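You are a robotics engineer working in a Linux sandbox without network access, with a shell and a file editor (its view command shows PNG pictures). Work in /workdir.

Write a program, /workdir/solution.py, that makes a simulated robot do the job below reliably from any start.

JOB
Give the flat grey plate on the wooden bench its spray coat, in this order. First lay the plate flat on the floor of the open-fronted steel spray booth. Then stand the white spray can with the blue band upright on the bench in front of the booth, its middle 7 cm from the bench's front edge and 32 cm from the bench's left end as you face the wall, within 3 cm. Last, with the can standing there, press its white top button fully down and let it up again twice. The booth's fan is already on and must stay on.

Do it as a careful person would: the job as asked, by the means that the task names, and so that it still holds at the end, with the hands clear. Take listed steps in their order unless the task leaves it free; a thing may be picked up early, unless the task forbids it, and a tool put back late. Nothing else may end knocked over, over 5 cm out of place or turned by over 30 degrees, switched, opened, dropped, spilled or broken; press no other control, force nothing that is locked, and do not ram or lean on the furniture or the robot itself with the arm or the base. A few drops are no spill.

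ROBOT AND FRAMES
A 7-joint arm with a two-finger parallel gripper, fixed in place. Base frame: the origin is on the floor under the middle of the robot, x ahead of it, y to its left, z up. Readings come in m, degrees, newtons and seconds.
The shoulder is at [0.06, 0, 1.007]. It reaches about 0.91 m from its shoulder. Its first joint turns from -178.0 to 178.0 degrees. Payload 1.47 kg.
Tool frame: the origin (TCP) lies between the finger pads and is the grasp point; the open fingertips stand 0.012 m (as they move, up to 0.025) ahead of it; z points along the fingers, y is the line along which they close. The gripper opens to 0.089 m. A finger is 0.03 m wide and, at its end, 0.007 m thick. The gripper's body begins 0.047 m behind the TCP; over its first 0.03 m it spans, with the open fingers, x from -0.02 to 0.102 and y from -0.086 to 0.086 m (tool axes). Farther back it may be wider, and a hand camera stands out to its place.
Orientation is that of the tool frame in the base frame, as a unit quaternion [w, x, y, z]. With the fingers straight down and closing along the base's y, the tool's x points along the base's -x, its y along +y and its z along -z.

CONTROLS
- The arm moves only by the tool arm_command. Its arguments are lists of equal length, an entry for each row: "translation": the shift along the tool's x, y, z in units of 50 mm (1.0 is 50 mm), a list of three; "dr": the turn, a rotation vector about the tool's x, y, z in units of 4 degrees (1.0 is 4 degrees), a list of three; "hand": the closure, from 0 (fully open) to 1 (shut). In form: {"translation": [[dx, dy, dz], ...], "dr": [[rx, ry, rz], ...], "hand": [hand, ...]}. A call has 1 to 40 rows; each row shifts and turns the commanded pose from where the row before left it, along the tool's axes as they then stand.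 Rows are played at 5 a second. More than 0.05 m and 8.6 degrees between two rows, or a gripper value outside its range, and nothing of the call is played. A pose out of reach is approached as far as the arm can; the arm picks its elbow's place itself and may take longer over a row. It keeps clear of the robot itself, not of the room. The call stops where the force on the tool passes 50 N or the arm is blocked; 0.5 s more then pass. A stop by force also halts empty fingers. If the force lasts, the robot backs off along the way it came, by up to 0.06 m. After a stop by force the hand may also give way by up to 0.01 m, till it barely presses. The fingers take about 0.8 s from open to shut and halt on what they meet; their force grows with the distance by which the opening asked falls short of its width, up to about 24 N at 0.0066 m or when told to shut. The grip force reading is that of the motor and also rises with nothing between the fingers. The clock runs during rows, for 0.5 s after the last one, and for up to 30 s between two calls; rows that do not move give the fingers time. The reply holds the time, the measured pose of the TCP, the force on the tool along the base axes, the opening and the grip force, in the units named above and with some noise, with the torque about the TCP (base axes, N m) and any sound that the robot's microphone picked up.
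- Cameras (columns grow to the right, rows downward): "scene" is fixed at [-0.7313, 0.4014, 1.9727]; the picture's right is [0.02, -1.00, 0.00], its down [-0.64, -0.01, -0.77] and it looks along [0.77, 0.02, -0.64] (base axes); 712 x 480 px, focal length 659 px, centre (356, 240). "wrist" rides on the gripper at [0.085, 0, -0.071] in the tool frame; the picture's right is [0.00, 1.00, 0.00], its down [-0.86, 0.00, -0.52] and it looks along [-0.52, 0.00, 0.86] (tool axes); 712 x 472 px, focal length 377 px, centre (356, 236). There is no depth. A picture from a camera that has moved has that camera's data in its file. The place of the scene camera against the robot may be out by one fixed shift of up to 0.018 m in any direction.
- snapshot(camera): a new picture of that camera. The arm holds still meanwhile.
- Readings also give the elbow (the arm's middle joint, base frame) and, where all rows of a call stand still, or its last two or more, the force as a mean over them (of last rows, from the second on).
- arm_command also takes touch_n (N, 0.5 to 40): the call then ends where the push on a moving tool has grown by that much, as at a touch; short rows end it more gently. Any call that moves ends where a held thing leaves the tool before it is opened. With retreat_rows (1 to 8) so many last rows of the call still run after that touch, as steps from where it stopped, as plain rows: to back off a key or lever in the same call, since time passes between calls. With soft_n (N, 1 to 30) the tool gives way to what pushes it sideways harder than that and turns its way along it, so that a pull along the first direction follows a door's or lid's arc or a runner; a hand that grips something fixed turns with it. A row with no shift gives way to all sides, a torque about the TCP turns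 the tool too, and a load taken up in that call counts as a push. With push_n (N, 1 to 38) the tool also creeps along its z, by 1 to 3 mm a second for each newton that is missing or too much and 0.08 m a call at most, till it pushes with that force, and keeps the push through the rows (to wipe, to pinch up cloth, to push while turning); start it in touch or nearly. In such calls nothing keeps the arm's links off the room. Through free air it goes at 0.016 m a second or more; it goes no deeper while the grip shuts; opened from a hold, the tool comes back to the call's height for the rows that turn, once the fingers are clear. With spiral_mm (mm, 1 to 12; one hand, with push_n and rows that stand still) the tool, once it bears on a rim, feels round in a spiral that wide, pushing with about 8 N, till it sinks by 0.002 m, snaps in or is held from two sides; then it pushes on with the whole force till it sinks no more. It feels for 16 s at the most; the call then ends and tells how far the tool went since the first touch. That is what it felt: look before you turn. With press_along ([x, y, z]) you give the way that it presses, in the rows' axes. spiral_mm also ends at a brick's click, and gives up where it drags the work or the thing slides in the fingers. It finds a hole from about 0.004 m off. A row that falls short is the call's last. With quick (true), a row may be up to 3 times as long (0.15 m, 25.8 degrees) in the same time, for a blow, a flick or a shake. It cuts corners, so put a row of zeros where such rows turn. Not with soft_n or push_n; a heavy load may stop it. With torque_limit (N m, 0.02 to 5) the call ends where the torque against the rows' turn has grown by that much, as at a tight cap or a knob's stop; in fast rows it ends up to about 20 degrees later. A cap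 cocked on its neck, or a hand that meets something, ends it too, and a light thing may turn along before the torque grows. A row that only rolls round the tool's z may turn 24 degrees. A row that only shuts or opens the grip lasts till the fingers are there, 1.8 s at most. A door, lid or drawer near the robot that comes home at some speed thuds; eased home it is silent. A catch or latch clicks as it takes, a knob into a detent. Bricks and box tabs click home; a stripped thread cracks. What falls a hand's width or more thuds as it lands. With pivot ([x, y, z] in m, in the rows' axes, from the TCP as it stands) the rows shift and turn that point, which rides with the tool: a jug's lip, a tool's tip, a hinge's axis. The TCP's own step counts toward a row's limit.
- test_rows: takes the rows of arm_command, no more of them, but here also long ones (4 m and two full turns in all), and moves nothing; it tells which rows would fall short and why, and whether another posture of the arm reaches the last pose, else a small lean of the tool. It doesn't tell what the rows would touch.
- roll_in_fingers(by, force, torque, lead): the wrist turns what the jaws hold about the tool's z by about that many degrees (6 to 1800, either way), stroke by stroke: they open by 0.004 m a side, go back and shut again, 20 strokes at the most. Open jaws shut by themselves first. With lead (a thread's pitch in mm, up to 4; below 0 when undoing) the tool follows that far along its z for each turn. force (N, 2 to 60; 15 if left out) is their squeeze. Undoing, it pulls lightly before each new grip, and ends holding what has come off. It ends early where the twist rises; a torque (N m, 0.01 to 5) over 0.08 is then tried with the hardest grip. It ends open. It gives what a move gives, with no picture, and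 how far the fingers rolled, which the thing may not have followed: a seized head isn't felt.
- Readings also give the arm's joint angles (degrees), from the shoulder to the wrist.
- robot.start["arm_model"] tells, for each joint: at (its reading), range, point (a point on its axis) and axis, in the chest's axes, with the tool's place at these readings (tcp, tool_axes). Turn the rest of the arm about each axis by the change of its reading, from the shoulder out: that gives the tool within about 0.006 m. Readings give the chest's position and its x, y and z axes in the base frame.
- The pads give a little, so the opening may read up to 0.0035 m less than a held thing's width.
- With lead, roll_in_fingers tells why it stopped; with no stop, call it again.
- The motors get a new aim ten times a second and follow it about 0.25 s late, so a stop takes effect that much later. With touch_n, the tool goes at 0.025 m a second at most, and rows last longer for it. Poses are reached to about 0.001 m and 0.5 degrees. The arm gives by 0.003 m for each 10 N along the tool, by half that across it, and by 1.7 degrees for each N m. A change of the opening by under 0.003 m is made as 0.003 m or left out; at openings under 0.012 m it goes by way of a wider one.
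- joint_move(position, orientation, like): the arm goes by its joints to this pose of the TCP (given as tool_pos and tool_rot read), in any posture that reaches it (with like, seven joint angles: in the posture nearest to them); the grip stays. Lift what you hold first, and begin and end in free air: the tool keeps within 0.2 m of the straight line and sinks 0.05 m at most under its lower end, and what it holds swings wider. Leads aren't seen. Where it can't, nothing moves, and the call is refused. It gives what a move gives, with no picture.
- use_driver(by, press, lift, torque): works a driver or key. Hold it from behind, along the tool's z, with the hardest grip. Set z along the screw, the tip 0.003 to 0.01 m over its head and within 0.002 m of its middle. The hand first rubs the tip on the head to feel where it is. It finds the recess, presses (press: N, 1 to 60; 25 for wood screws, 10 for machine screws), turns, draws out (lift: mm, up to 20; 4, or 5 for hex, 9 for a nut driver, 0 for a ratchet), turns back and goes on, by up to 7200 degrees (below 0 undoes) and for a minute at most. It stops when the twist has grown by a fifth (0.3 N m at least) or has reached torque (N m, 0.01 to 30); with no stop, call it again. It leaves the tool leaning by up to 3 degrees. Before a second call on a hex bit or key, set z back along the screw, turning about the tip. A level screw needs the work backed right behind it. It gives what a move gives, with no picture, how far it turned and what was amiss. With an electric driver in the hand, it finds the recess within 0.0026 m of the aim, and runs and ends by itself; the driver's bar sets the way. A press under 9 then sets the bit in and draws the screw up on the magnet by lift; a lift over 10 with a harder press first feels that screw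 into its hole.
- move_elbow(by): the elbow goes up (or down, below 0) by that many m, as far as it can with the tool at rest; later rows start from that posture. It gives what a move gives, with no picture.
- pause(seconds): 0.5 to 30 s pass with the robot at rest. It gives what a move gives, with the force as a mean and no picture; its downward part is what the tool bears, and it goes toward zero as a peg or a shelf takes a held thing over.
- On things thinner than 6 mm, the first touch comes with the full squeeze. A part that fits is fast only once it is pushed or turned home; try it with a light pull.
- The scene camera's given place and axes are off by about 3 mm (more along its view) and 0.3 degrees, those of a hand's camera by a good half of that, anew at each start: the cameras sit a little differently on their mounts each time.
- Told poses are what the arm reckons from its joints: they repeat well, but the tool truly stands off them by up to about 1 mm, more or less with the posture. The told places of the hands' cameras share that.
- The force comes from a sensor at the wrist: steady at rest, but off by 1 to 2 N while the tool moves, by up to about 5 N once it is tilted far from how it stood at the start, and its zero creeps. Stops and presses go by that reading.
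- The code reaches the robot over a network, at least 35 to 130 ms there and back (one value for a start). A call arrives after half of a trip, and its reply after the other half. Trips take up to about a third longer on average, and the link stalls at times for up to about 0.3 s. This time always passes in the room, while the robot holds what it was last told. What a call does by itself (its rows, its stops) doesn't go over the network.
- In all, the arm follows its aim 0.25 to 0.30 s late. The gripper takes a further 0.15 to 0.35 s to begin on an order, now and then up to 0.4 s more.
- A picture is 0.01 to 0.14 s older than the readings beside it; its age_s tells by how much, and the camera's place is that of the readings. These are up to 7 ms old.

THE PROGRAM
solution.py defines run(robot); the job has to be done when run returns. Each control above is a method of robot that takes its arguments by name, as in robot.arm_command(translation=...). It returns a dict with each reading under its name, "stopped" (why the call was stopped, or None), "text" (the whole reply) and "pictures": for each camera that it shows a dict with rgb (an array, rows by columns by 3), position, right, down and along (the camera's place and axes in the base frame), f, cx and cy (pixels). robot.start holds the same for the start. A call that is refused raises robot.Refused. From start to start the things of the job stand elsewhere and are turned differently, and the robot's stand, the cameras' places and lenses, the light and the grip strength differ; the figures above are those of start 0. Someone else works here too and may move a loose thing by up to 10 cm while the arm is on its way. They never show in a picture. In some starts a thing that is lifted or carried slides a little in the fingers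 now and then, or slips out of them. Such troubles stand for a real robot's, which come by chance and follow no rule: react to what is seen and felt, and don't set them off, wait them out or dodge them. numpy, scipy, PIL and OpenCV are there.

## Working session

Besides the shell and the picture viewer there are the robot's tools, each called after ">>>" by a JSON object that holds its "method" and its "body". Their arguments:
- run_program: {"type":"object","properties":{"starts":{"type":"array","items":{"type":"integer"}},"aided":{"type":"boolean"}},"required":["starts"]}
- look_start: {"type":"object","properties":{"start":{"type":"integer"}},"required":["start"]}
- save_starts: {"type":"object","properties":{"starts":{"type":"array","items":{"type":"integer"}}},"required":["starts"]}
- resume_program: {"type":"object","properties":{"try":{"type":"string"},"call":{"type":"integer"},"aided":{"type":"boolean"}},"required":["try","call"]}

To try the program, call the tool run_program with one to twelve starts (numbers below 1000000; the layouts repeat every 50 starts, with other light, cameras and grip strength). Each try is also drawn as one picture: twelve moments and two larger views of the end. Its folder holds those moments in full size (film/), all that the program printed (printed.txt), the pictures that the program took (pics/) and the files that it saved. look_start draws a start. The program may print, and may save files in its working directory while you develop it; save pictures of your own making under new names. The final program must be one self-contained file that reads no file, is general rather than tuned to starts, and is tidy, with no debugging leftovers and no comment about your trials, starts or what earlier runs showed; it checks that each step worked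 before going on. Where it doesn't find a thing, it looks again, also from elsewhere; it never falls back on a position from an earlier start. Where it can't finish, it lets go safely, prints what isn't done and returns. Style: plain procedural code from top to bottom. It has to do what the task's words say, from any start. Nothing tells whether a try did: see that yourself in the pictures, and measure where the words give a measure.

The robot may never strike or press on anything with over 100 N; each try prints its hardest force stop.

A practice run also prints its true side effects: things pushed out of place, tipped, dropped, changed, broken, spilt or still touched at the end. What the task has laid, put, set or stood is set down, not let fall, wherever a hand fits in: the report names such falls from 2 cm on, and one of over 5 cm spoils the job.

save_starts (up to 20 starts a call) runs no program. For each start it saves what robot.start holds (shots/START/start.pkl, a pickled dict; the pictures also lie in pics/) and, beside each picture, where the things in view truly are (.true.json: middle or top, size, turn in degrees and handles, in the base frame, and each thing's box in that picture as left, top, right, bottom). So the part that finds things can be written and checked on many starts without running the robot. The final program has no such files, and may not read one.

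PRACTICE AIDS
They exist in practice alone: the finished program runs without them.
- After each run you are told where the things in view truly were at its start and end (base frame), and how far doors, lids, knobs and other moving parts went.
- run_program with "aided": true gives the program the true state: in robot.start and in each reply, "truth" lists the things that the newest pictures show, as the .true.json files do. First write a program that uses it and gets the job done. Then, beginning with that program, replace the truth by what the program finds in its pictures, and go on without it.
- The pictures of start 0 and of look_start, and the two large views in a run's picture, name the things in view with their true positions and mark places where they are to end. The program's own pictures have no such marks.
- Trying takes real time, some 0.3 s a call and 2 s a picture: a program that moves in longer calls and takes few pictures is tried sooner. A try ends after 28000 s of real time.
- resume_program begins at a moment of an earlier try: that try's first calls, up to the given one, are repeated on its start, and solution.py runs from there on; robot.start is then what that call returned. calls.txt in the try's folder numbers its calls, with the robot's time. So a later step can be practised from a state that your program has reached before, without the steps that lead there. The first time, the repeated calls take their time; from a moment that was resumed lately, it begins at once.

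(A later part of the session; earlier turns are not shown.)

View /workdir/pics/m_scene_0.png

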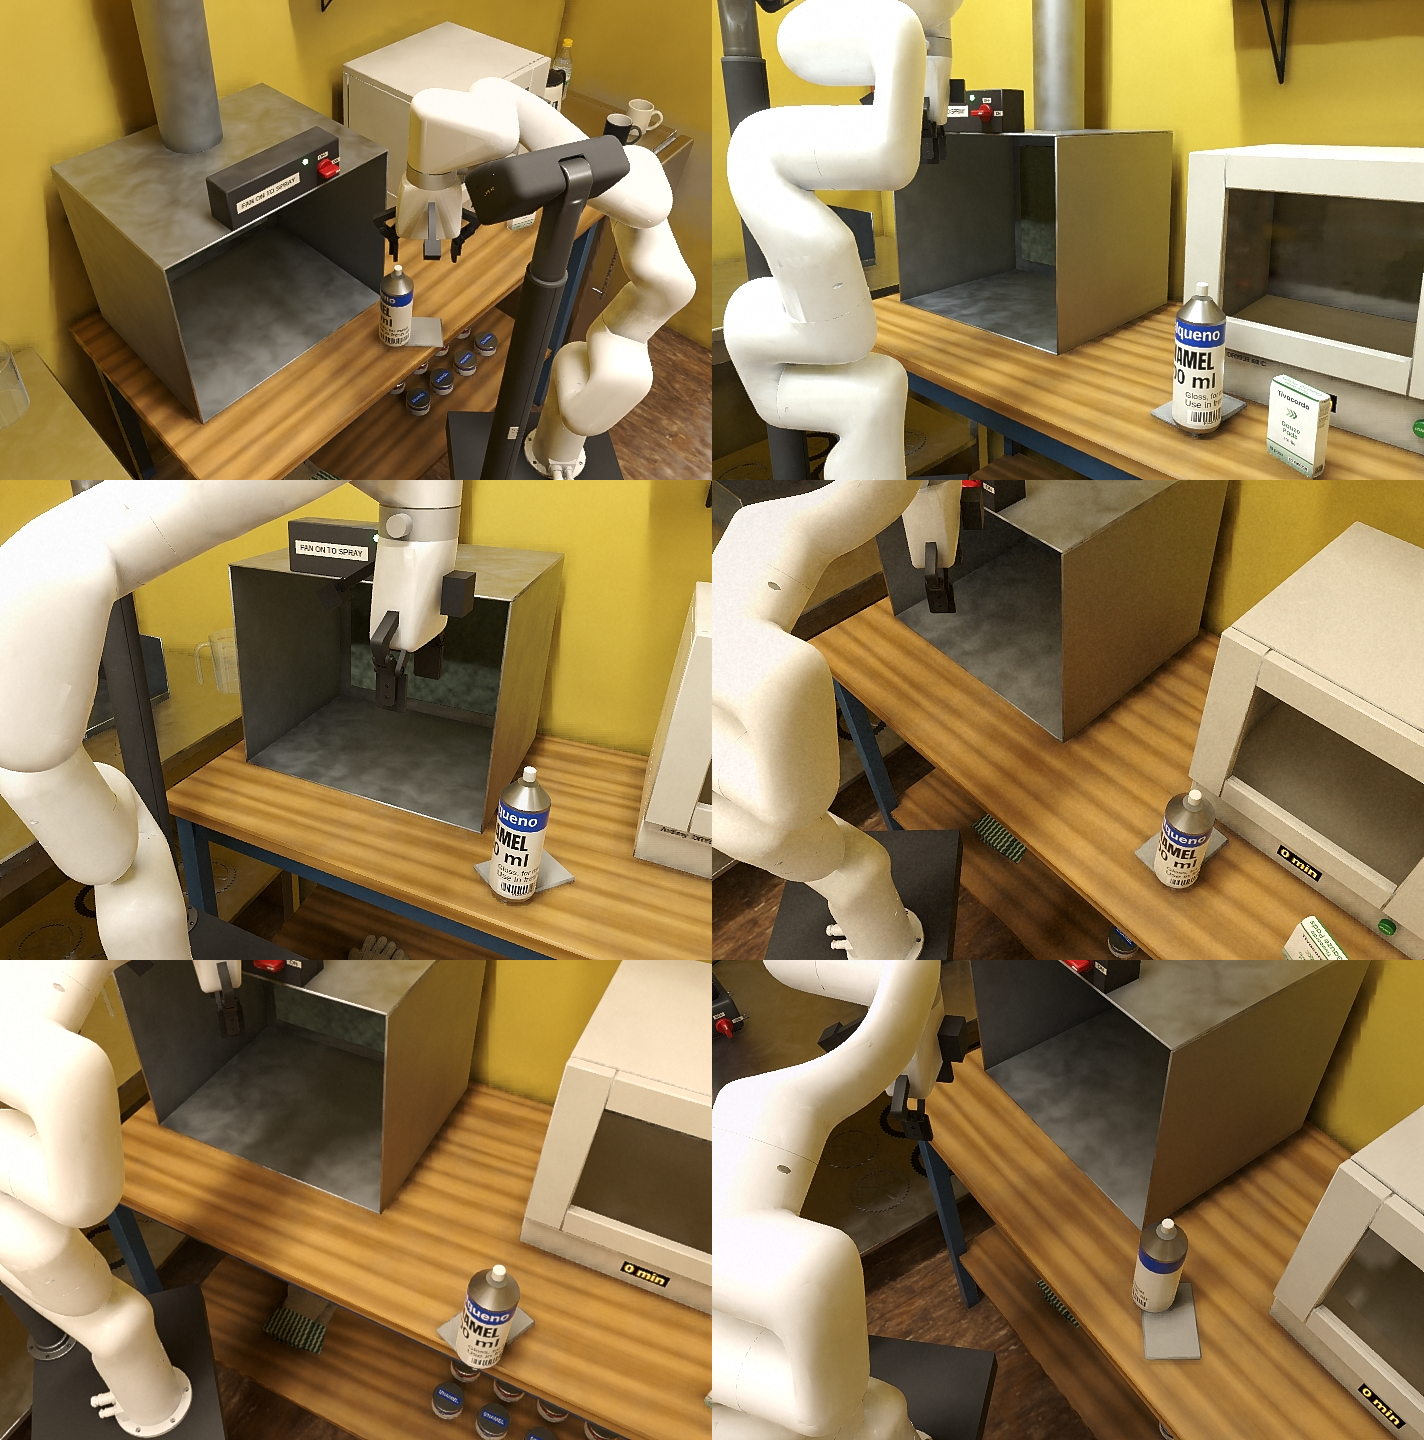

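View /workdir/pics/m_scene_6.png

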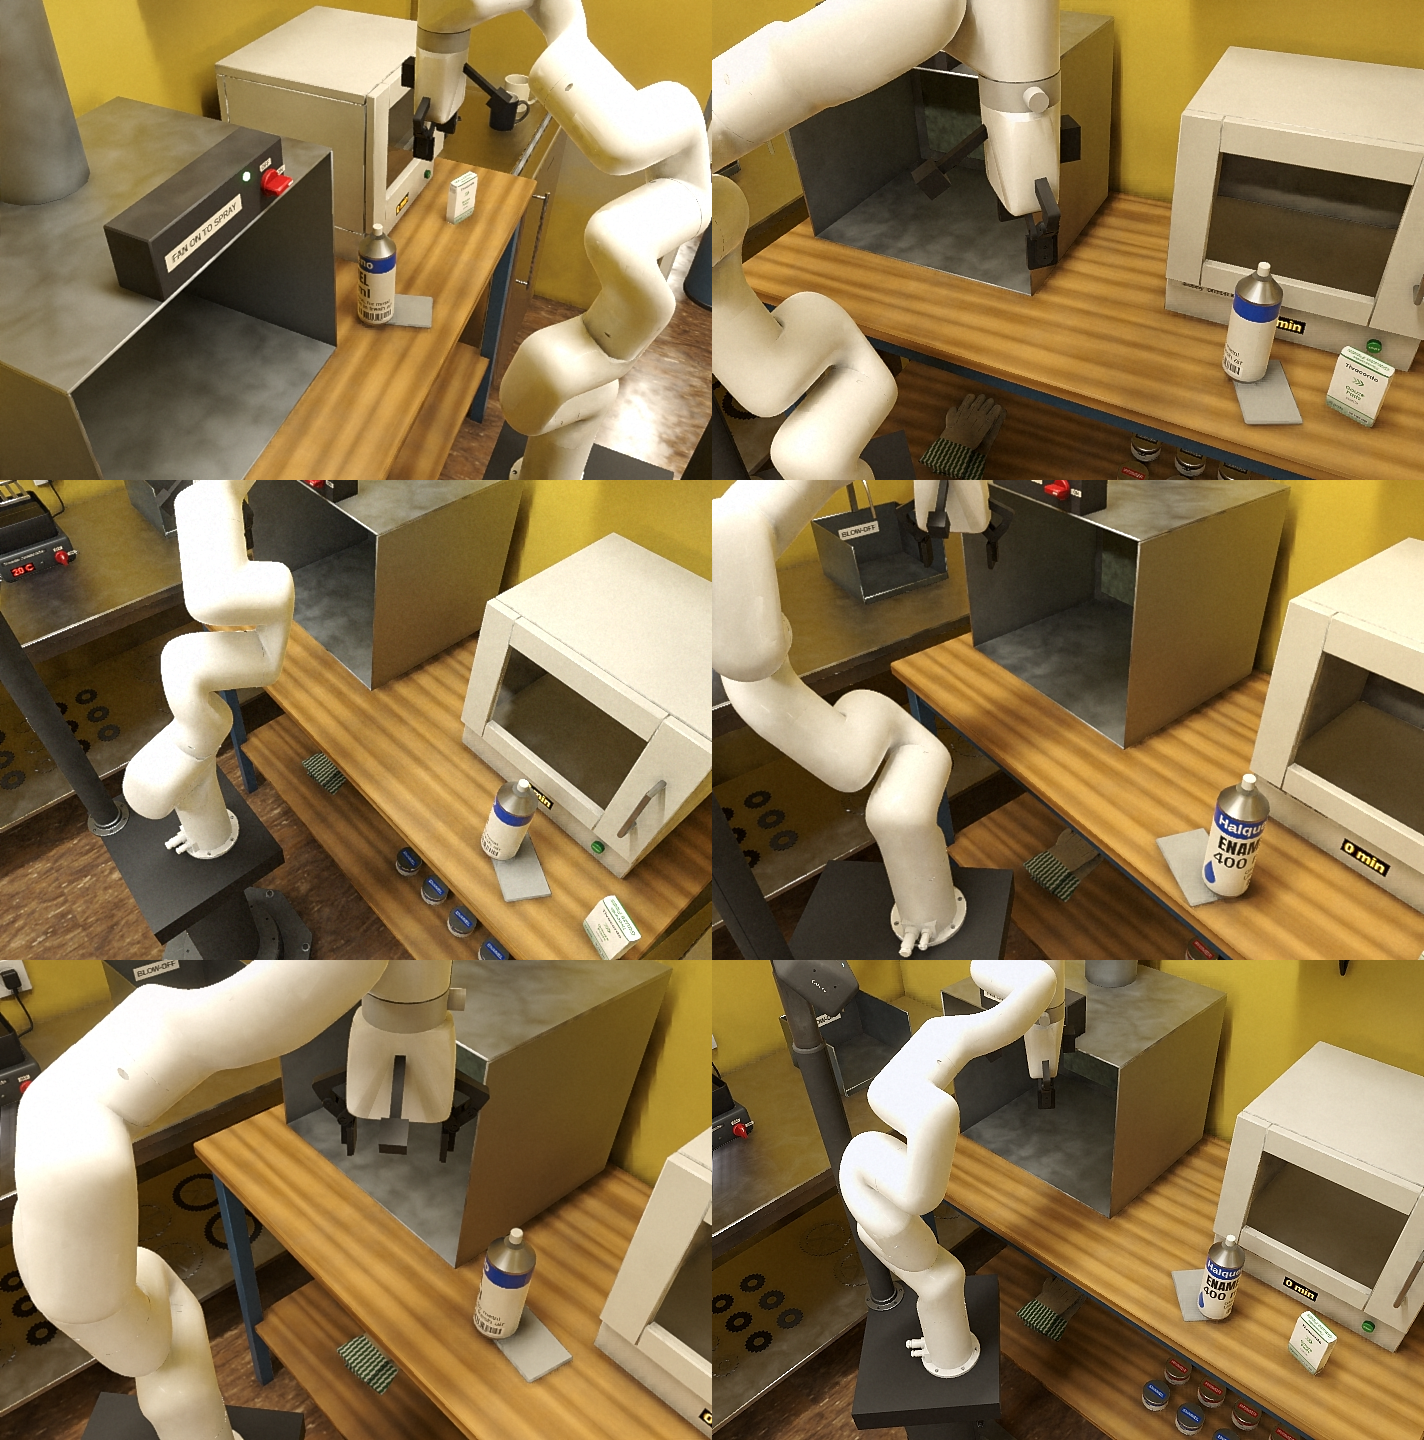

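View /workdir/pics/m_scene_12.png

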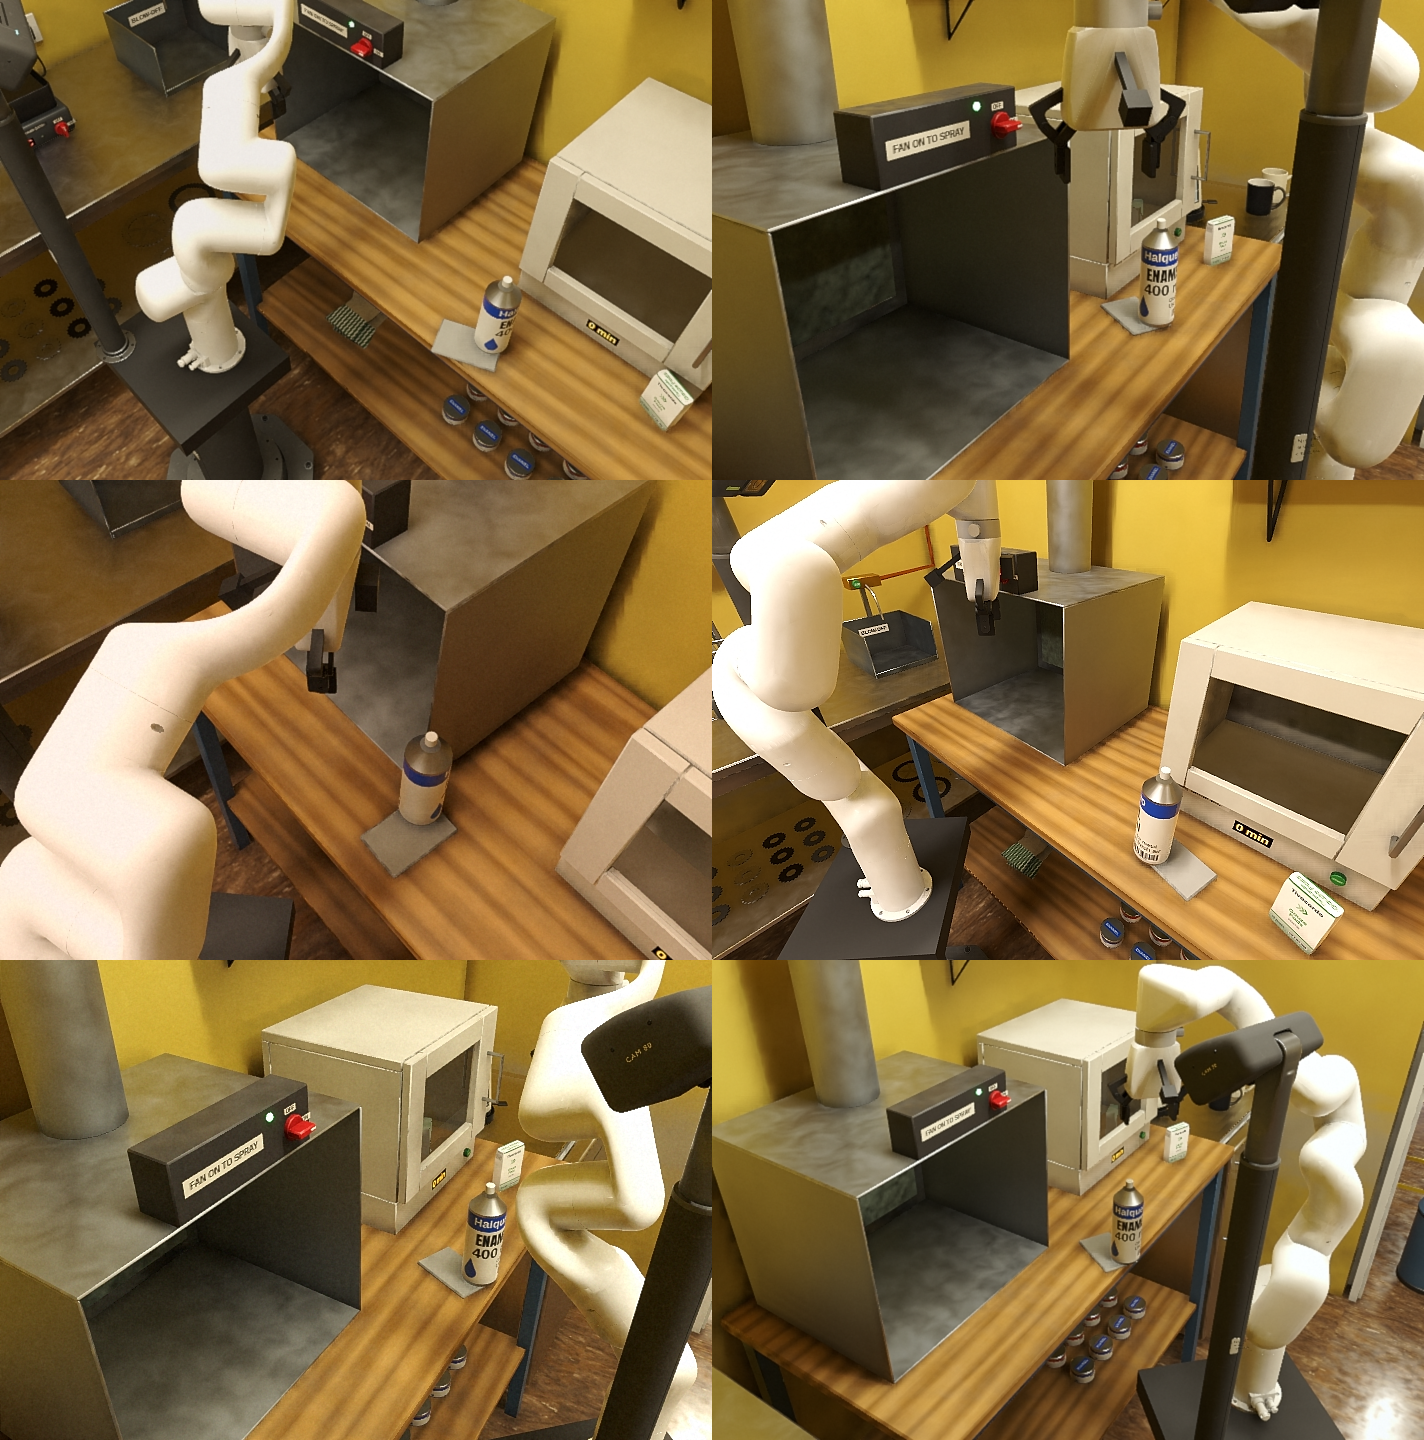

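View /workdir/pics/m_wrist_0.png

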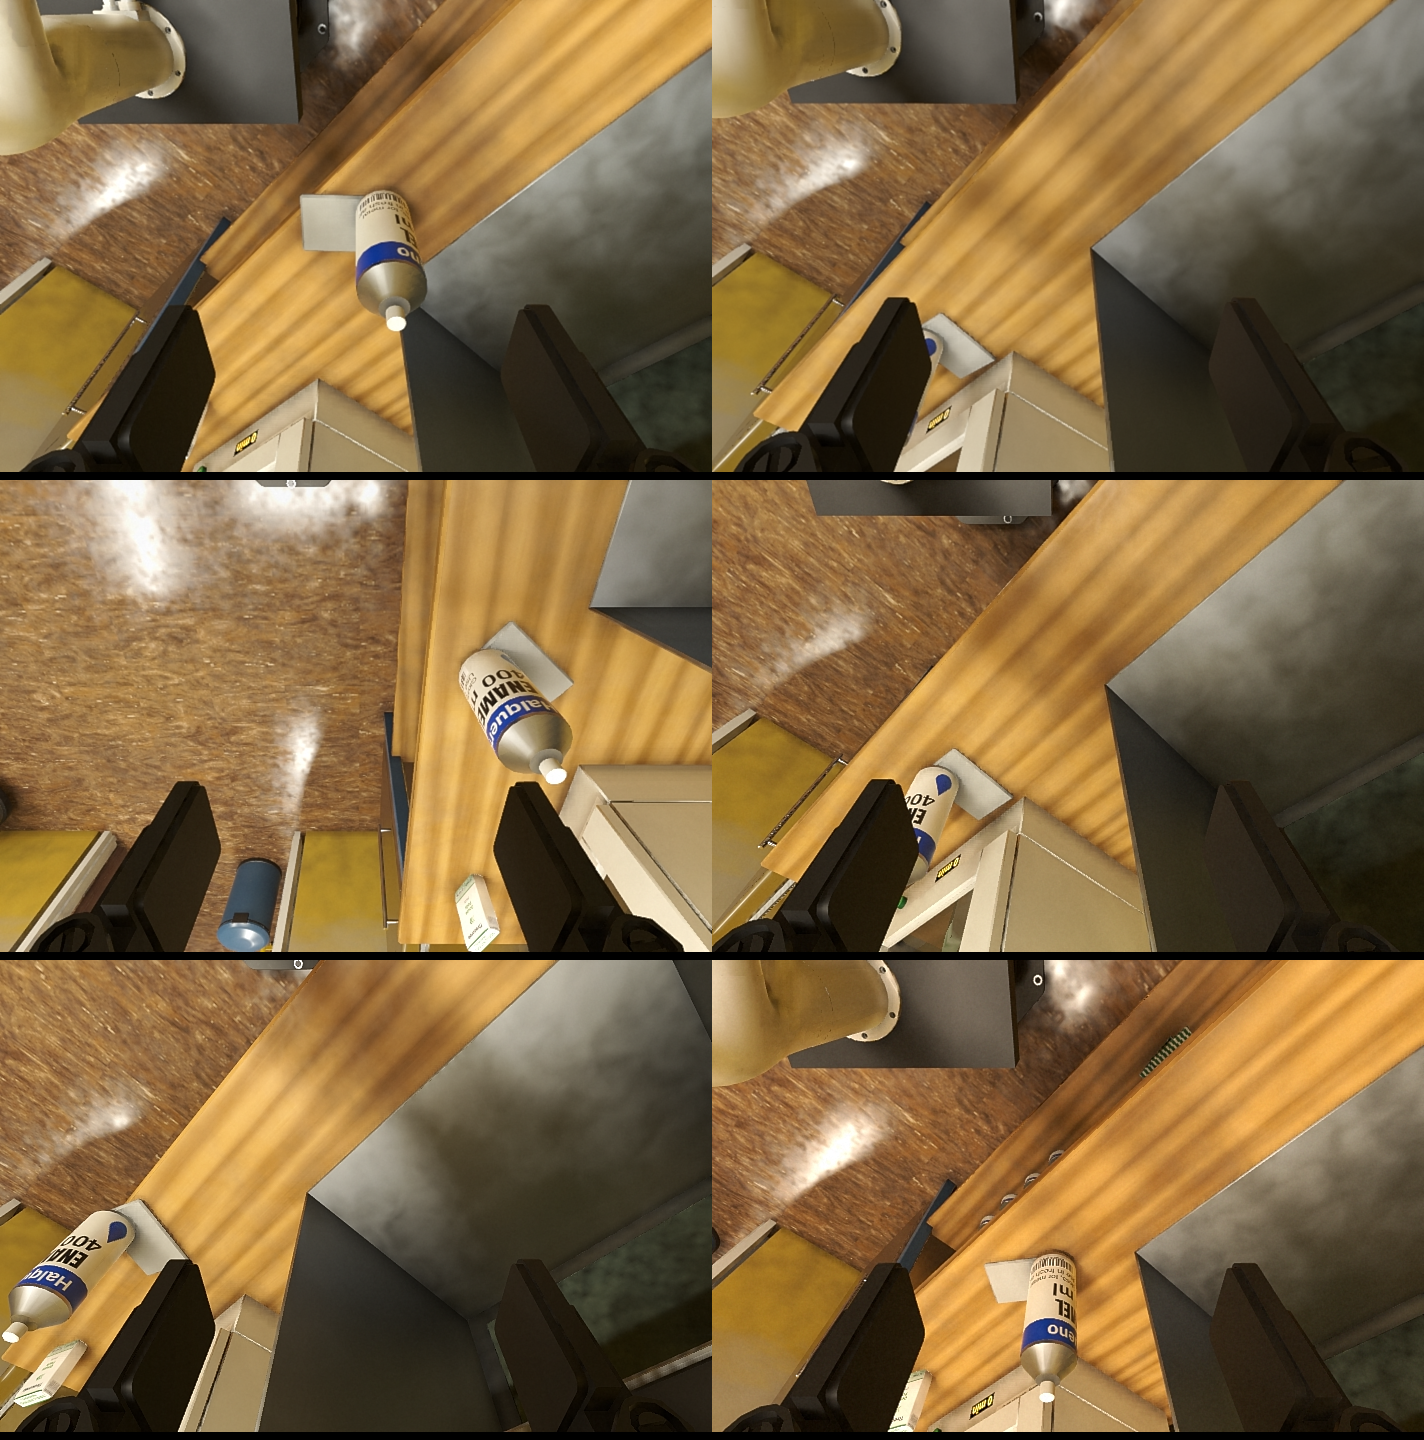

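View /workdir/pics/m_wrist_6.png

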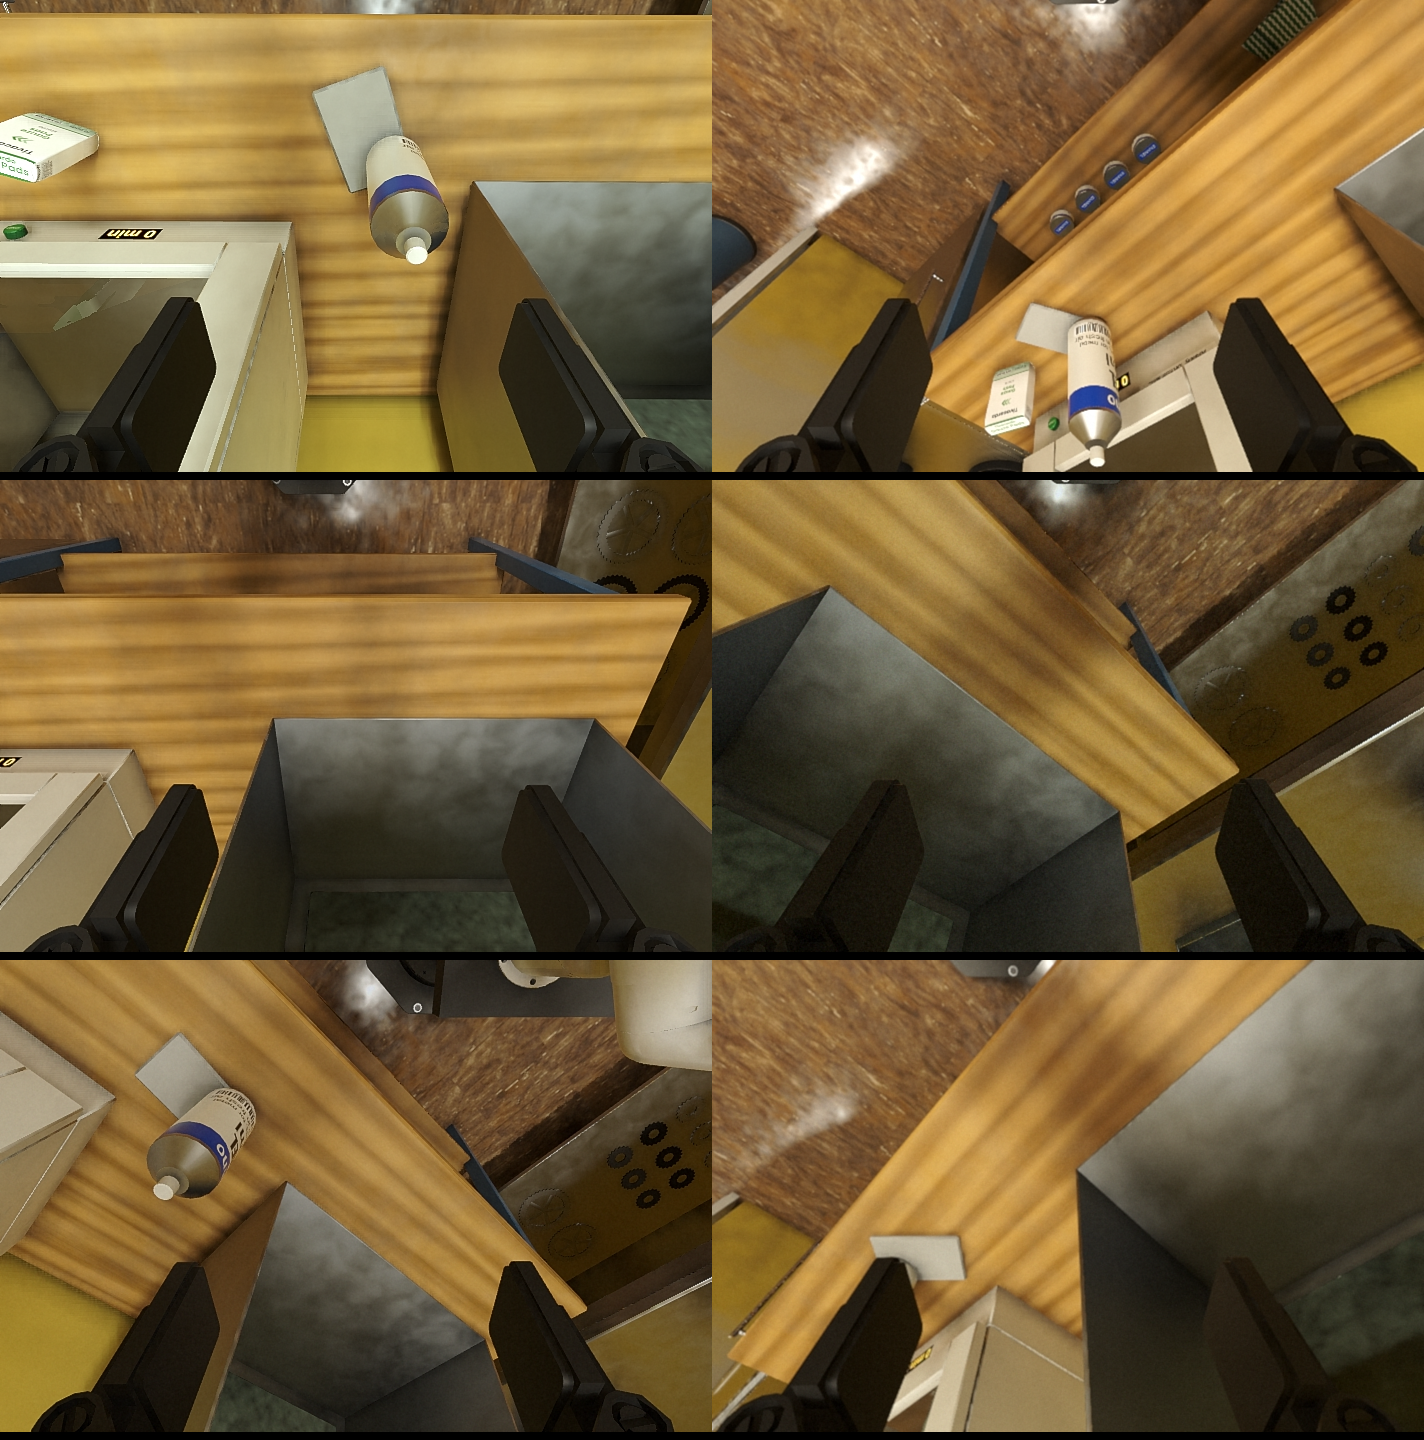

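```bash
cd /workdir && mkdir -p dev && cat > dev/common.py <<'E'
import json,pickle,os
import numpy as np
def truth(i):
    th={}
    for c in ['scene','wrist']:
        for t in json.load(open(f'/workdir/shots/{i}/pics/000_{c}.true.json'))['things']:
            th.setdefault(t['name'],t)
    return th
def start(i): return pickle.load(open(f'/workdir/shots/{i}/start.pkl','rb'))
def frame(th):
    """origin (front-left corner), yaw of u axis"""
    b=th['spray booth floor']; a=np.radians(b['yaw'])
    u=np.array([np.cos(a),np.sin(a)]); v=np.array([-u[1],u[0]])
    o=np.array(b['top'][:2])-0.30*u-0.34*v
    return o,a,u,v
def ids(): return sorted(int(x) for x in os.listdir('/workdir/shots'))
E
cat > dev/lay.py <<'E'
from common import *
np.set_printoptions(precision=3,suppress=True)
for i in ids():
    th=truth(i); s=start(i); o,a,u,v=frame(th)
    B=lambda p: np.array([(np.array(p[:2])-o)@u,(np.array(p[:2])-o)@v])
    p=th['primed frame badge']; c=th['blue spray paint can']
    print(i,'yaw',round(np.degrees(a)),'sh',B([0.06,0]),'tcp',B(s['tool_pos']),s['tool_pos'][2],'plate',B(p['centre']),(p['yaw']-round(np.degrees(a)))%180,'can',B(c['centre']),'r %.2f'%np.hypot(c['centre'][0]-.06,c['centre'][1]),'cam',B(s['pictures']['scene']['position']), [ (n,B(t['centre'])) for n,t in th.items() if 'gauze' in n], B(th['paint bench top']['top']) if 'paint bench top' in th else '')
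E
cd dev && python3 lay.py
```

```text
0 yaw -45 sh [ 0.593 -0.308] tcp [ 0.399 -0.068] 1.2737 plate [0.518 0.041] 133.0 can [0.474 0.054] r 0.38 cam [-0.251 -0.583] [] 
1 yaw -45 sh [ 0.592 -0.258] tcp [ 0.426 -0.004] 1.2742 plate [0.846 0.141] 81.0 can [0.862 0.097] r 0.45 cam [ 1.19  -0.583] [] [0.63  0.285]
2 yaw 0 sh [ 0.26 -0.3 ] tcp [ 0.515 -0.111] 1.2741 plate [0.635 0.095] 50.0 can [0.627 0.05 ] r 0.51 cam [ 0.729 -0.638] [] [0.63  0.285]
3 yaw -45 sh [ 0.543 -0.258] tcp [0.481 0.021] 1.2994 plate [0.829 0.139] 85.0 can [0.849 0.097] r 0.47 cam [ 1.061 -0.364] [] [0.63  0.286]
4 yaw -45 sh [ 0.342 -0.258] tcp [0.357 0.072] 1.3073 plate [0.792 0.035] 66.0 can [ 0.797 -0.011] r 0.52 cam [ 0.875 -0.518] [] [0.63  0.285]
5 yaw -45 sh [ 0.592 -0.358] tcp [ 0.42  -0.108] 1.2735 plate [0.697 0.087] 144.0 can [0.652 0.093] r 0.45 cam [ 0.969 -0.313] [] [0.63  0.285]
6 yaw -90 sh [ 0.55 -0.24] tcp [0.696 0.058] 1.2741 plate [0.685 0.102] 109.0 can [0.65  0.132] r 0.39 cam [-0.181 -0.239] [] [0.63  0.285]
7 yaw -45 sh [ 0.492 -0.308] tcp [ 0.706 -0.159] 1.2742 plate [0.975 0.089] 113.0 can [0.939 0.117] r 0.62 cam [ 0.978 -0.682] [] [0.63  0.285]
8 yaw -90 sh [ 0.55 -0.29] tcp [ 0.419 -0.058] 1.3281 plate [1.047 0.095] 150.0 can [1.001 0.095] r 0.59 cam [ 1.232 -0.427] [] [0.63  0.285]
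9 yaw -135 sh [ 0.507 -0.258] tcp [ 0.367 -0.036] 1.2737 plate [0.813 0.049] 155.0 can [0.859 0.054] r 0.47 cam [ 1.133 -0.497] [] [0.63  0.285]
10 yaw -135 sh [ 0.508 -0.308] tcp [ 0.603 -0.034] 1.3081 plate [0.709 0.145] 170.0 can [0.666 0.129] r 0.46 cam [ 0.998 -0.404] [] [0.631 0.285]
11 yaw -45 sh [ 0.442 -0.258] tcp [0.457 0.052] 1.2743 plate [0.82  0.101] 135.0 can [0.864 0.088] r 0.55 cam [ 1.159 -0.724] [] [0.63  0.285]
12 yaw -90 sh [ 0.35 -0.29] tcp [ 0.292 -0.035] 1.2739 plate [0.799 0.028] 23.0 can [0.827 0.065] r 0.59 cam [ 1.145 -0.631] [] [0.63  0.285]
13 yaw -45 sh [ 0.543 -0.258] tcp [ 0.352 -0.016] 1.3172 plate [0.749 0.138] 59.0 can [0.748 0.093] r 0.41 cam [-0.262 -0.356] [] 
14 yaw -45 sh [ 0.593 -0.308] tcp [0.488 0.036] 1.2736 plate [0.601 0.092] 87.0 can [0.579 0.133] r 0.44 cam [ 0.886 -0.254] [] [0.631 0.285]
15 yaw -45 sh [ 0.442 -0.258] tcp [0.438 0.064] 1.2739 plate [0.89  0.089] 166.0 can [0.847 0.076] r 0.52 cam [ 1.026 -0.359] [] [0.63  0.285]
16 yaw -45 sh [ 0.593 -0.308] tcp [ 0.836 -0.071] 1.2741 plate [0.736 0.064] 68.0 can [0.743 0.018] r 0.36 cam [-0.2   -0.299] [('box of gauze pads', array([1.089, 0.1  ]))] [0.631 0.285]
17 yaw -45 sh [ 0.543 -0.358] tcp [ 0.606 -0.045] 1.2734 plate [0.608 0.036] 60.0 can [ 0.608 -0.011] r 0.35 cam [-0.476 -0.558] [] [0.63  0.284]
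18 yaw -45 sh [ 0.593 -0.308] tcp [ 0.396 -0.07 ] 1.2741 plate [0.545 0.056] 163.0 can [0.59  0.066] r 0.37 cam [-0.205 -0.381] [] 
19 yaw -45 sh [ 0.543 -0.258] tcp [ 0.324 -0.032] 1.2954 plate [0.468 0.089] 172.0 can [0.51  0.106] r 0.36 cam [-0.303 -0.195] [] 
```

>>> {"method": "save_starts", "body": {"starts": [20,21,22,23,24,25,26,27,28,29]}}

```text
shots/20: start.pkl, pics/000_scene.true.json, pics/000_wrist.true.json
shots/21: start.pkl, pics/000_scene.true.json, pics/000_wrist.true.json
shots/22: start.pkl, pics/000_scene.true.json, pics/000_wrist.true.json
shots/23: start.pkl, pics/000_scene.true.json, pics/000_wrist.true.json
shots/24: start.pkl, pics/000_scene.true.json, pics/000_wrist.true.json
shots/25: start.pkl, pics/000_scene.true.json, pics/000_wrist.true.json
shots/26: start.pkl, pics/000_scene.true.json, pics/000_wrist.true.json
shots/27: start.pkl, pics/000_scene.true.json, pics/000_wrist.true.json
shots/28: start.pkl, pics/000_scene.true.json, pics/000_wrist.true.json
shots/29: start.pkl, pics/000_scene.true.json, pics/000_wrist.true.json
```

```bash
cd /workdir/dev && python3 lay.py | tail -10; cat > crop.py <<'E'
import sys
from PIL import Image
# crop.py out scale file x0 y0 x1 y1 [file ...]
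out=sys.argv[1]; sc=float(sys.argv[2]); a=sys.argv[3:]
ims=[]
for k in range(0,len(a),5):
    im=Image.open(a[k]).crop(tuple(int(x) for x in a[k+1:k+5]))
    ims.append(im.resize((int(im.width*sc),int(im.height*sc)),Image.LANCZOS))
W=Image.new('RGB',(sum(i.width for i in ims),max(i.height for i in ims)))
x=0
for i in ims: W.paste(i,(x,0)); x+=i.width
W.save(out)
E
python3 crop.py ../pics/c.png 4 ../shots/2/pics/000_scene.png 300 0 490 240 ../shots/1/pics/000_scene.png 440 260 560 460
```

```text
11 yaw -45 sh [ 0.442 -0.258] tcp [0.457 0.052] 1.2743 plate [0.82  0.101] 135.0 can [0.864 0.088] r 0.55 cam [ 1.159 -0.724] [] [0.63  0.285]
12 yaw -90 sh [ 0.35 -0.29] tcp [ 0.292 -0.035] 1.2739 plate [0.799 0.028] 23.0 can [0.827 0.065] r 0.59 cam [ 1.145 -0.631] [] [0.63  0.285]
13 yaw -45 sh [ 0.543 -0.258] tcp [ 0.352 -0.016] 1.3172 plate [0.749 0.138] 59.0 can [0.748 0.093] r 0.41 cam [-0.262 -0.356] [] 
14 yaw -45 sh [ 0.593 -0.308] tcp [0.488 0.036] 1.2736 plate [0.601 0.092] 87.0 can [0.579 0.133] r 0.44 cam [ 0.886 -0.254] [] [0.631 0.285]
15 yaw -45 sh [ 0.442 -0.258] tcp [0.438 0.064] 1.2739 plate [0.89  0.089] 166.0 can [0.847 0.076] r 0.52 cam [ 1.026 -0.359] [] [0.63  0.285]
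16 yaw -45 sh [ 0.593 -0.308] tcp [ 0.836 -0.071] 1.2741 plate [0.736 0.064] 68.0 can [0.743 0.018] r 0.36 cam [-0.2   -0.299] [('box of gauze pads', array([1.089, 0.1  ]))] [0.631 0.285]
17 yaw -45 sh [ 0.543 -0.358] tcp [ 0.606 -0.045] 1.2734 plate [0.608 0.036] 60.0 can [ 0.608 -0.011] r 0.35 cam [-0.476 -0.558] [] [0.63  0.284]
18 yaw -45 sh [ 0.593 -0.308] tcp [ 0.396 -0.07 ] 1.2741 plate [0.545 0.056] 163.0 can [0.59  0.066] r 0.37 cam [-0.205 -0.381] [] 
19 yaw -45 sh [ 0.543 -0.258] tcp [ 0.324 -0.032] 1.2954 plate [0.468 0.089] 172.0 can [0.51  0.106] r 0.36 cam [-0.303 -0.195] [] 
20 yaw -135 sh [ 0.308 -0.307] tcp [ 0.281 -0.036] 1.2739 plate [0.715 0.021] 168.0 can [0.671 0.008] r 0.48 cam [0.662 0.041] [] [0.63  0.286]Traceback (most recent call last):
  File "/workdir/dev/lay.py", line 4, in <module>
    th=truth(i); s=start(i); o,a,u,v=frame(th)
                                     ~~~~~^^^^
  File "/workdir/dev/common.py", line 12, in frame
    b=th['spray booth floor']; a=np.radians(b['yaw'])
      ~~^^^^^^^^^^^^^^^^^^^^^
KeyError: 'spray booth floor'
```

View /workdir/pics/c.png

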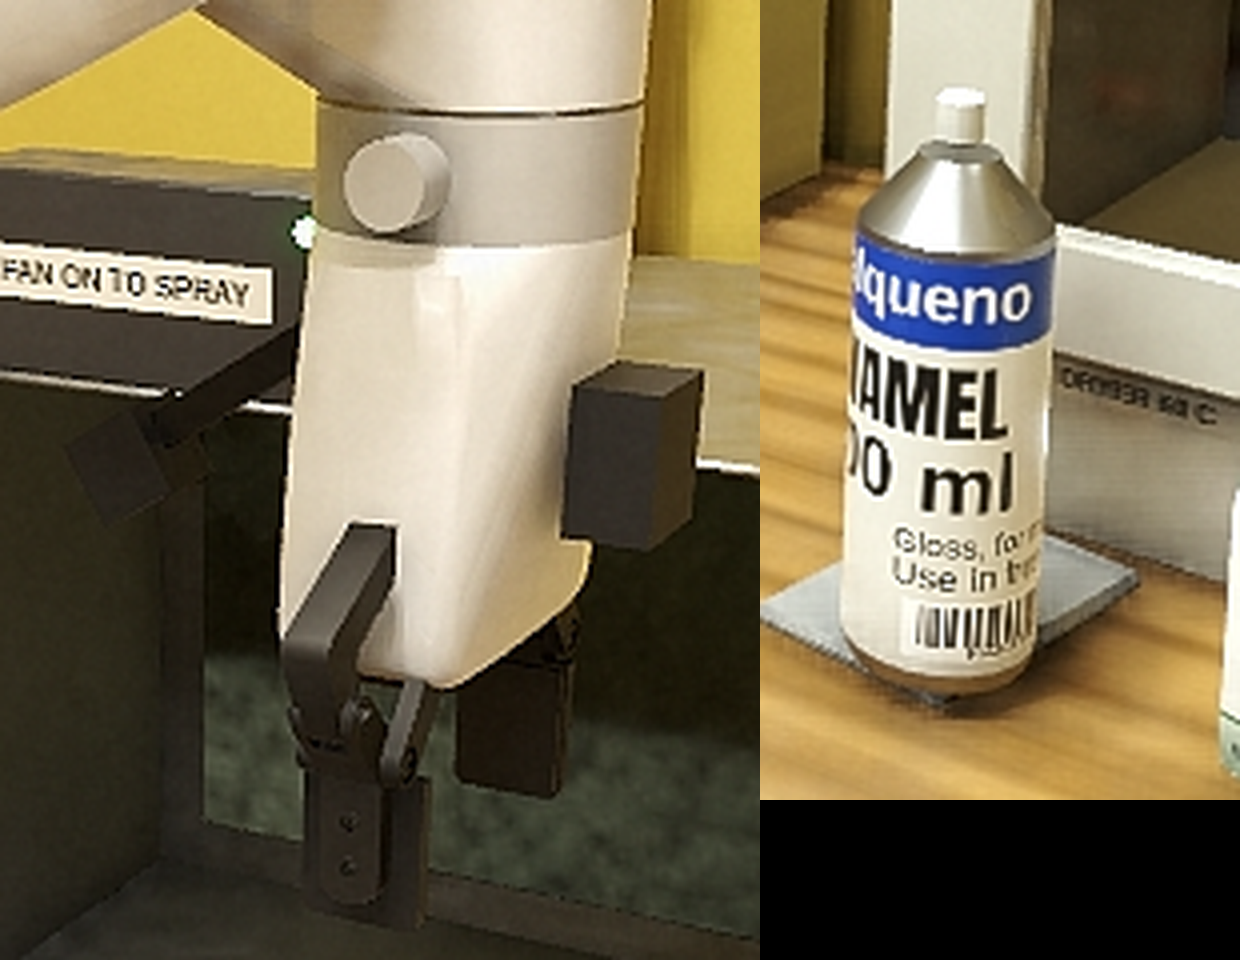

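```bash
cd /workdir/dev && cat > common.py <<'E'
import json,pickle,os
import numpy as np
np.set_printoptions(precision=4,suppress=True,linewidth=160)
def truth(i):
    th={}
    for c in ['scene','wrist']:
        for t in json.load(open(f'/workdir/shots/{i}/pics/000_{c}.true.json'))['things']:
            th.setdefault(t['name'],t)
    return th
def start(i): return pickle.load(open(f'/workdir/shots/{i}/start.pkl','rb'))
def frame(th):
    """origin (front-left corner), yaw of u axis"""
    if 'spray booth floor' in th:
        b=th['spray booth floor']; a=np.radians(b['yaw']); off=(0.32,0.36)
    else:
        b=th['paint bench top']; a=np.radians(b['yaw']-90); off=(0.65,0.305)
    u=np.array([np.cos(a),np.sin(a)]); v=np.array([-u[1],u[0]])
    o=np.array(b['top'][:2])-off[0]*u-off[1]*v
    return o,a,u,v
def ids(): return sorted(int(x) for x in os.listdir('/workdir/shots'))
def cam_bench(i,c):
    s=start(i); o,a,u,v=frame(truth(i)); p=dict(s['pictures'][c])
    R=np.array([[u[0],u[1],0],[v[0],v[1],0],[0,0,1]])
    p['position']=R@(p['position']-np.array([o[0],o[1],0.9]))
    for k in('right','down','along'): p[k]=R@p[k]
    return p
def proj(p,X):
    d=np.asarray(X,float)-p['position']; z=d@p['along']
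    return np.stack([p['cx']+p['f']*(d@p['right'])/z,p['cy']+p['f']*(d@p['down'])/z],-1)
def ray(p,x,y):
    d=p['along']+(x-p['cx'])/p['f']*p['right']+(y-p['cy'])/p['f']*p['down']; return d/np.linalg.norm(d)
def tri(obs):
    A=np.zeros((3,3));b=np.zeros(3)
    for i,c,x,y in obs:
        p=cam_bench(i,c); d=ray(p,x,y); M=np.eye(3)-np.outer(d,d); A+=M; b+=M@p['position']
    return np.linalg.solve(A,b)
def onz(i,c,x,y,z=0):
    p=cam_bench(i,c); d=ray(p,x,y); return p['position']+d*(z-p['position'][2])/d[2]
E
python3 lay.py | tail -10
python3 -c "
from common import *
print('booth front right foot',onz(6,'wrist',472,182),onz(8,'wrist',273,238),onz(1,'wrist',379,248))
print('booth front left foot',onz(8,'wrist',596,238),onz(9,'wrist',407,331))
print('bench corner',onz(8,'wrist',692,119),onz(9,'wrist',529,294),onz(10,'wrist',588,350))
print('booth top front right',tri([(0,'scene',387,152),(1,'scene',345,137),(2,'scene',511,121),(3,'scene',350,72),(6,'scene',332,148),(8,'scene',377,58)]))
print('booth top front left',tri([(0,'scene',163,270),(2,'scene',230,85),(6,'scene',69,393),(13,'scene',58,232)]))
print('booth top back right',tri([(0,'scene',263,84),(1,'scene',461,132),(2,'scene',564,73),(6,'scene',119,97)]))
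print('booth top back left',tri([(0,'scene',52,167),(17,'scene',0,172)]))
print('cab front left foot',onz(6,'wrist',291,222),onz(8,'wrist',134,269),onz(1,'wrist',302,351))
print('cab top back left',tri([(0,'scene',343,66),(6,'scene',216,62),(16,'scene',263,71),(7,'scene',517,47),(8,'scene',614,53)]))
print('cab top front left',tri([(6,'scene',366,91),(16,'scene',406,104),(7,'scene',471,112),(8,'scene',490,121)]))
print('cab top front right',tri([(0,'scene',550,58),(16,'scene',496,47)]))
print('panel top front left',tri([(0,'scene',229,207),(6,'scene',143,250),(13,'scene',170,116),(16,'scene',169,213)]))
print('panel top front right',tri([(0,'scene',339,136),(6,'scene',282,136),(13,'scene',303,87),(16,'scene',306,122)]))
print('panel top back left',tri([(0,'scene',206,177),(6,'scene',103,227),(13,'scene',122,111),(16,'scene',128,191)]))
print('right corner',onz(2,'wrist',400,463),onz(3,'wrist',50,384))
print('back edge',onz(6,'wrist',370,396))
"
```

```text
20 yaw -135 sh [ 0.328 -0.287] tcp [ 0.301 -0.016] 1.2739 plate [0.735 0.041] 168.0 can [0.691 0.028] r 0.48 cam [0.682 0.061] [] [0.65  0.306]
21 yaw -45 sh [ 0.463 -0.237] tcp [ 0.631 -0.038] 1.2737 plate [0.663 0.225] 4.0 can [0.702 0.251] r 0.54 cam [ 1.237 -0.097] [] [0.65  0.305]
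22 yaw -45 sh [ 0.613 -0.288] tcp [ 0.564 -0.01 ] 1.2741 plate [0.691 0.233] 169.0 can [0.647 0.219] r 0.51 cam [ 1.114 -0.375] [] [0.651 0.305]
23 yaw -90 sh [ 0.57 -0.27] tcp [ 0.308 -0.146] 1.3217 plate [0.512 0.095] 28.0 can [0.487 0.056] r 0.34 cam [-0.382 -0.501] [] 
24 yaw -45 sh [ 0.462 -0.238] tcp [ 0.578 -0.002] 1.2738 plate [0.84  0.104] 124.0 can [0.882 0.084] r 0.53 cam [ 1.037 -0.276] [] [0.65  0.305]
25 yaw 0 sh [ 0.38 -0.28] tcp [ 0.635 -0.223] 1.274 plate [1.014 0.055] 173.0 can [0.971 0.037] r 0.67 cam [ 0.724 -0.912] [] [0.65  0.305]
26 yaw -90 sh [ 0.52 -0.32] tcp [ 0.536 -0.06 ] 1.3041 plate [0.656 0.146] 84.0 can [0.637 0.188] r 0.52 cam [ 1.067 -0.331] [] [0.65  0.305]
27 yaw -45 sh [ 0.562 -0.288] tcp [ 0.383 -0.04 ] 1.2739 plate [0.799 0.173] 85.0 can [0.819 0.134] r 0.49 cam [ 1.065 -0.37 ] [] [0.65  0.305]
28 yaw -45 sh [ 0.412 -0.288] tcp [ 0.463 -0.023] 1.2733 plate [0.657 0.156] 72.0 can [0.647 0.202] r 0.54 cam [ 0.8   -0.487] [] [0.65  0.305]
29 yaw -45 sh [ 0.462 -0.238] tcp [ 0.605 -0.018] 1.3294 plate [0.762 0.171] 63.0 can [0.764 0.125] r 0.47 cam [ 1.168 -0.923] [] [0.65  0.305]
booth front right foot [0.5683 0.1805 0.    ] [0.5665 0.1824 0.    ] [0.568  0.1824 0.    ]
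booth front left foot [0.0648 0.1834 0.    ] [0.0711 0.1843 0.    ]
bench corner [-0.0005  0.0015  0.    ] [-0.0009  0.0023  0.    ] [0.0044 0.0046 0.    ]
booth top front right [0.5682 0.1802 0.3912]
booth top front left [0.0724 0.1824 0.3939]
booth top back right [0.568  0.5735 0.3936]
booth top back left [0.0661 0.5345 0.4117]
cab front left foot [0.803  0.2384 0.    ] [0.8001 0.2412 0.    ] [0.8024 0.2416 0.    ]
cab top back left [0.801  0.5581 0.3689]
cab top front left [0.7994 0.2346 0.3696]
cab top front right [1.2093 0.2373 0.3682]
panel top front left [0.177  0.1508 0.4861]
panel top front right [0.432  0.1778 0.4812]
panel top back left [0.1934 0.23   0.4815]
right corner [1.2973 0.0052 0.    ] [ 1.2904 -0.0002  0.    ]
back edge [0.6896 0.605  0.    ]
```

```bash
cd /workdir/dev && cat > ov.py <<'E'
from common import *
import cv2,sys,itertools
BOX={'bench':((0,0,-0.04),(1.3,0.61,0)),'booth':((0.07,0.18,0),(0.57,0.58,0.394)),'cab':((0.80,0.24,0),(1.22,0.56,0.37)),'panel':((0.19,0.175,0.394),(0.435,0.24,0.484))}
def wire(img,p,lo,hi,col,sc):
    C=np.array(list(itertools.product(*zip(lo,hi))))
    for a in range(8):
        for b in range(a):
            if bin(a^b).count('1')==1:
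                P=C[a]+np.linspace(0,1,30)[:,None]*(C[b]-C[a])
                P=P[(P-p['position'])@p['along']>0.03]
                if len(P)>1: cv2.polylines(img,[np.round(proj(p,P)*sc*16).astype(np.int32)],False,col,1,cv2.LINE_AA,4)
ims=[]
for a in sys.argv[1:]:
    i=int(a[1:]); c={'s':'scene','w':'wrist'}[a[0]]
    p=cam_bench(i,c); img=np.zeros((480,712,3),np.uint8); img[:p['rgb'].shape[0]]=p['rgb']
    for lo,hi in BOX.values(): wire(img,p,lo,hi,(0,255,255),1)
    ims.append(img)
W=np.vstack([np.hstack(ims[k:k+2]) for k in range(0,len(ims),2)])
cv2.imwrite('../pics/c.png',W[...,::-1])
E
python3 ov.py s17 s15 s21 s22 w8 w6
```

```text
(no output)
```

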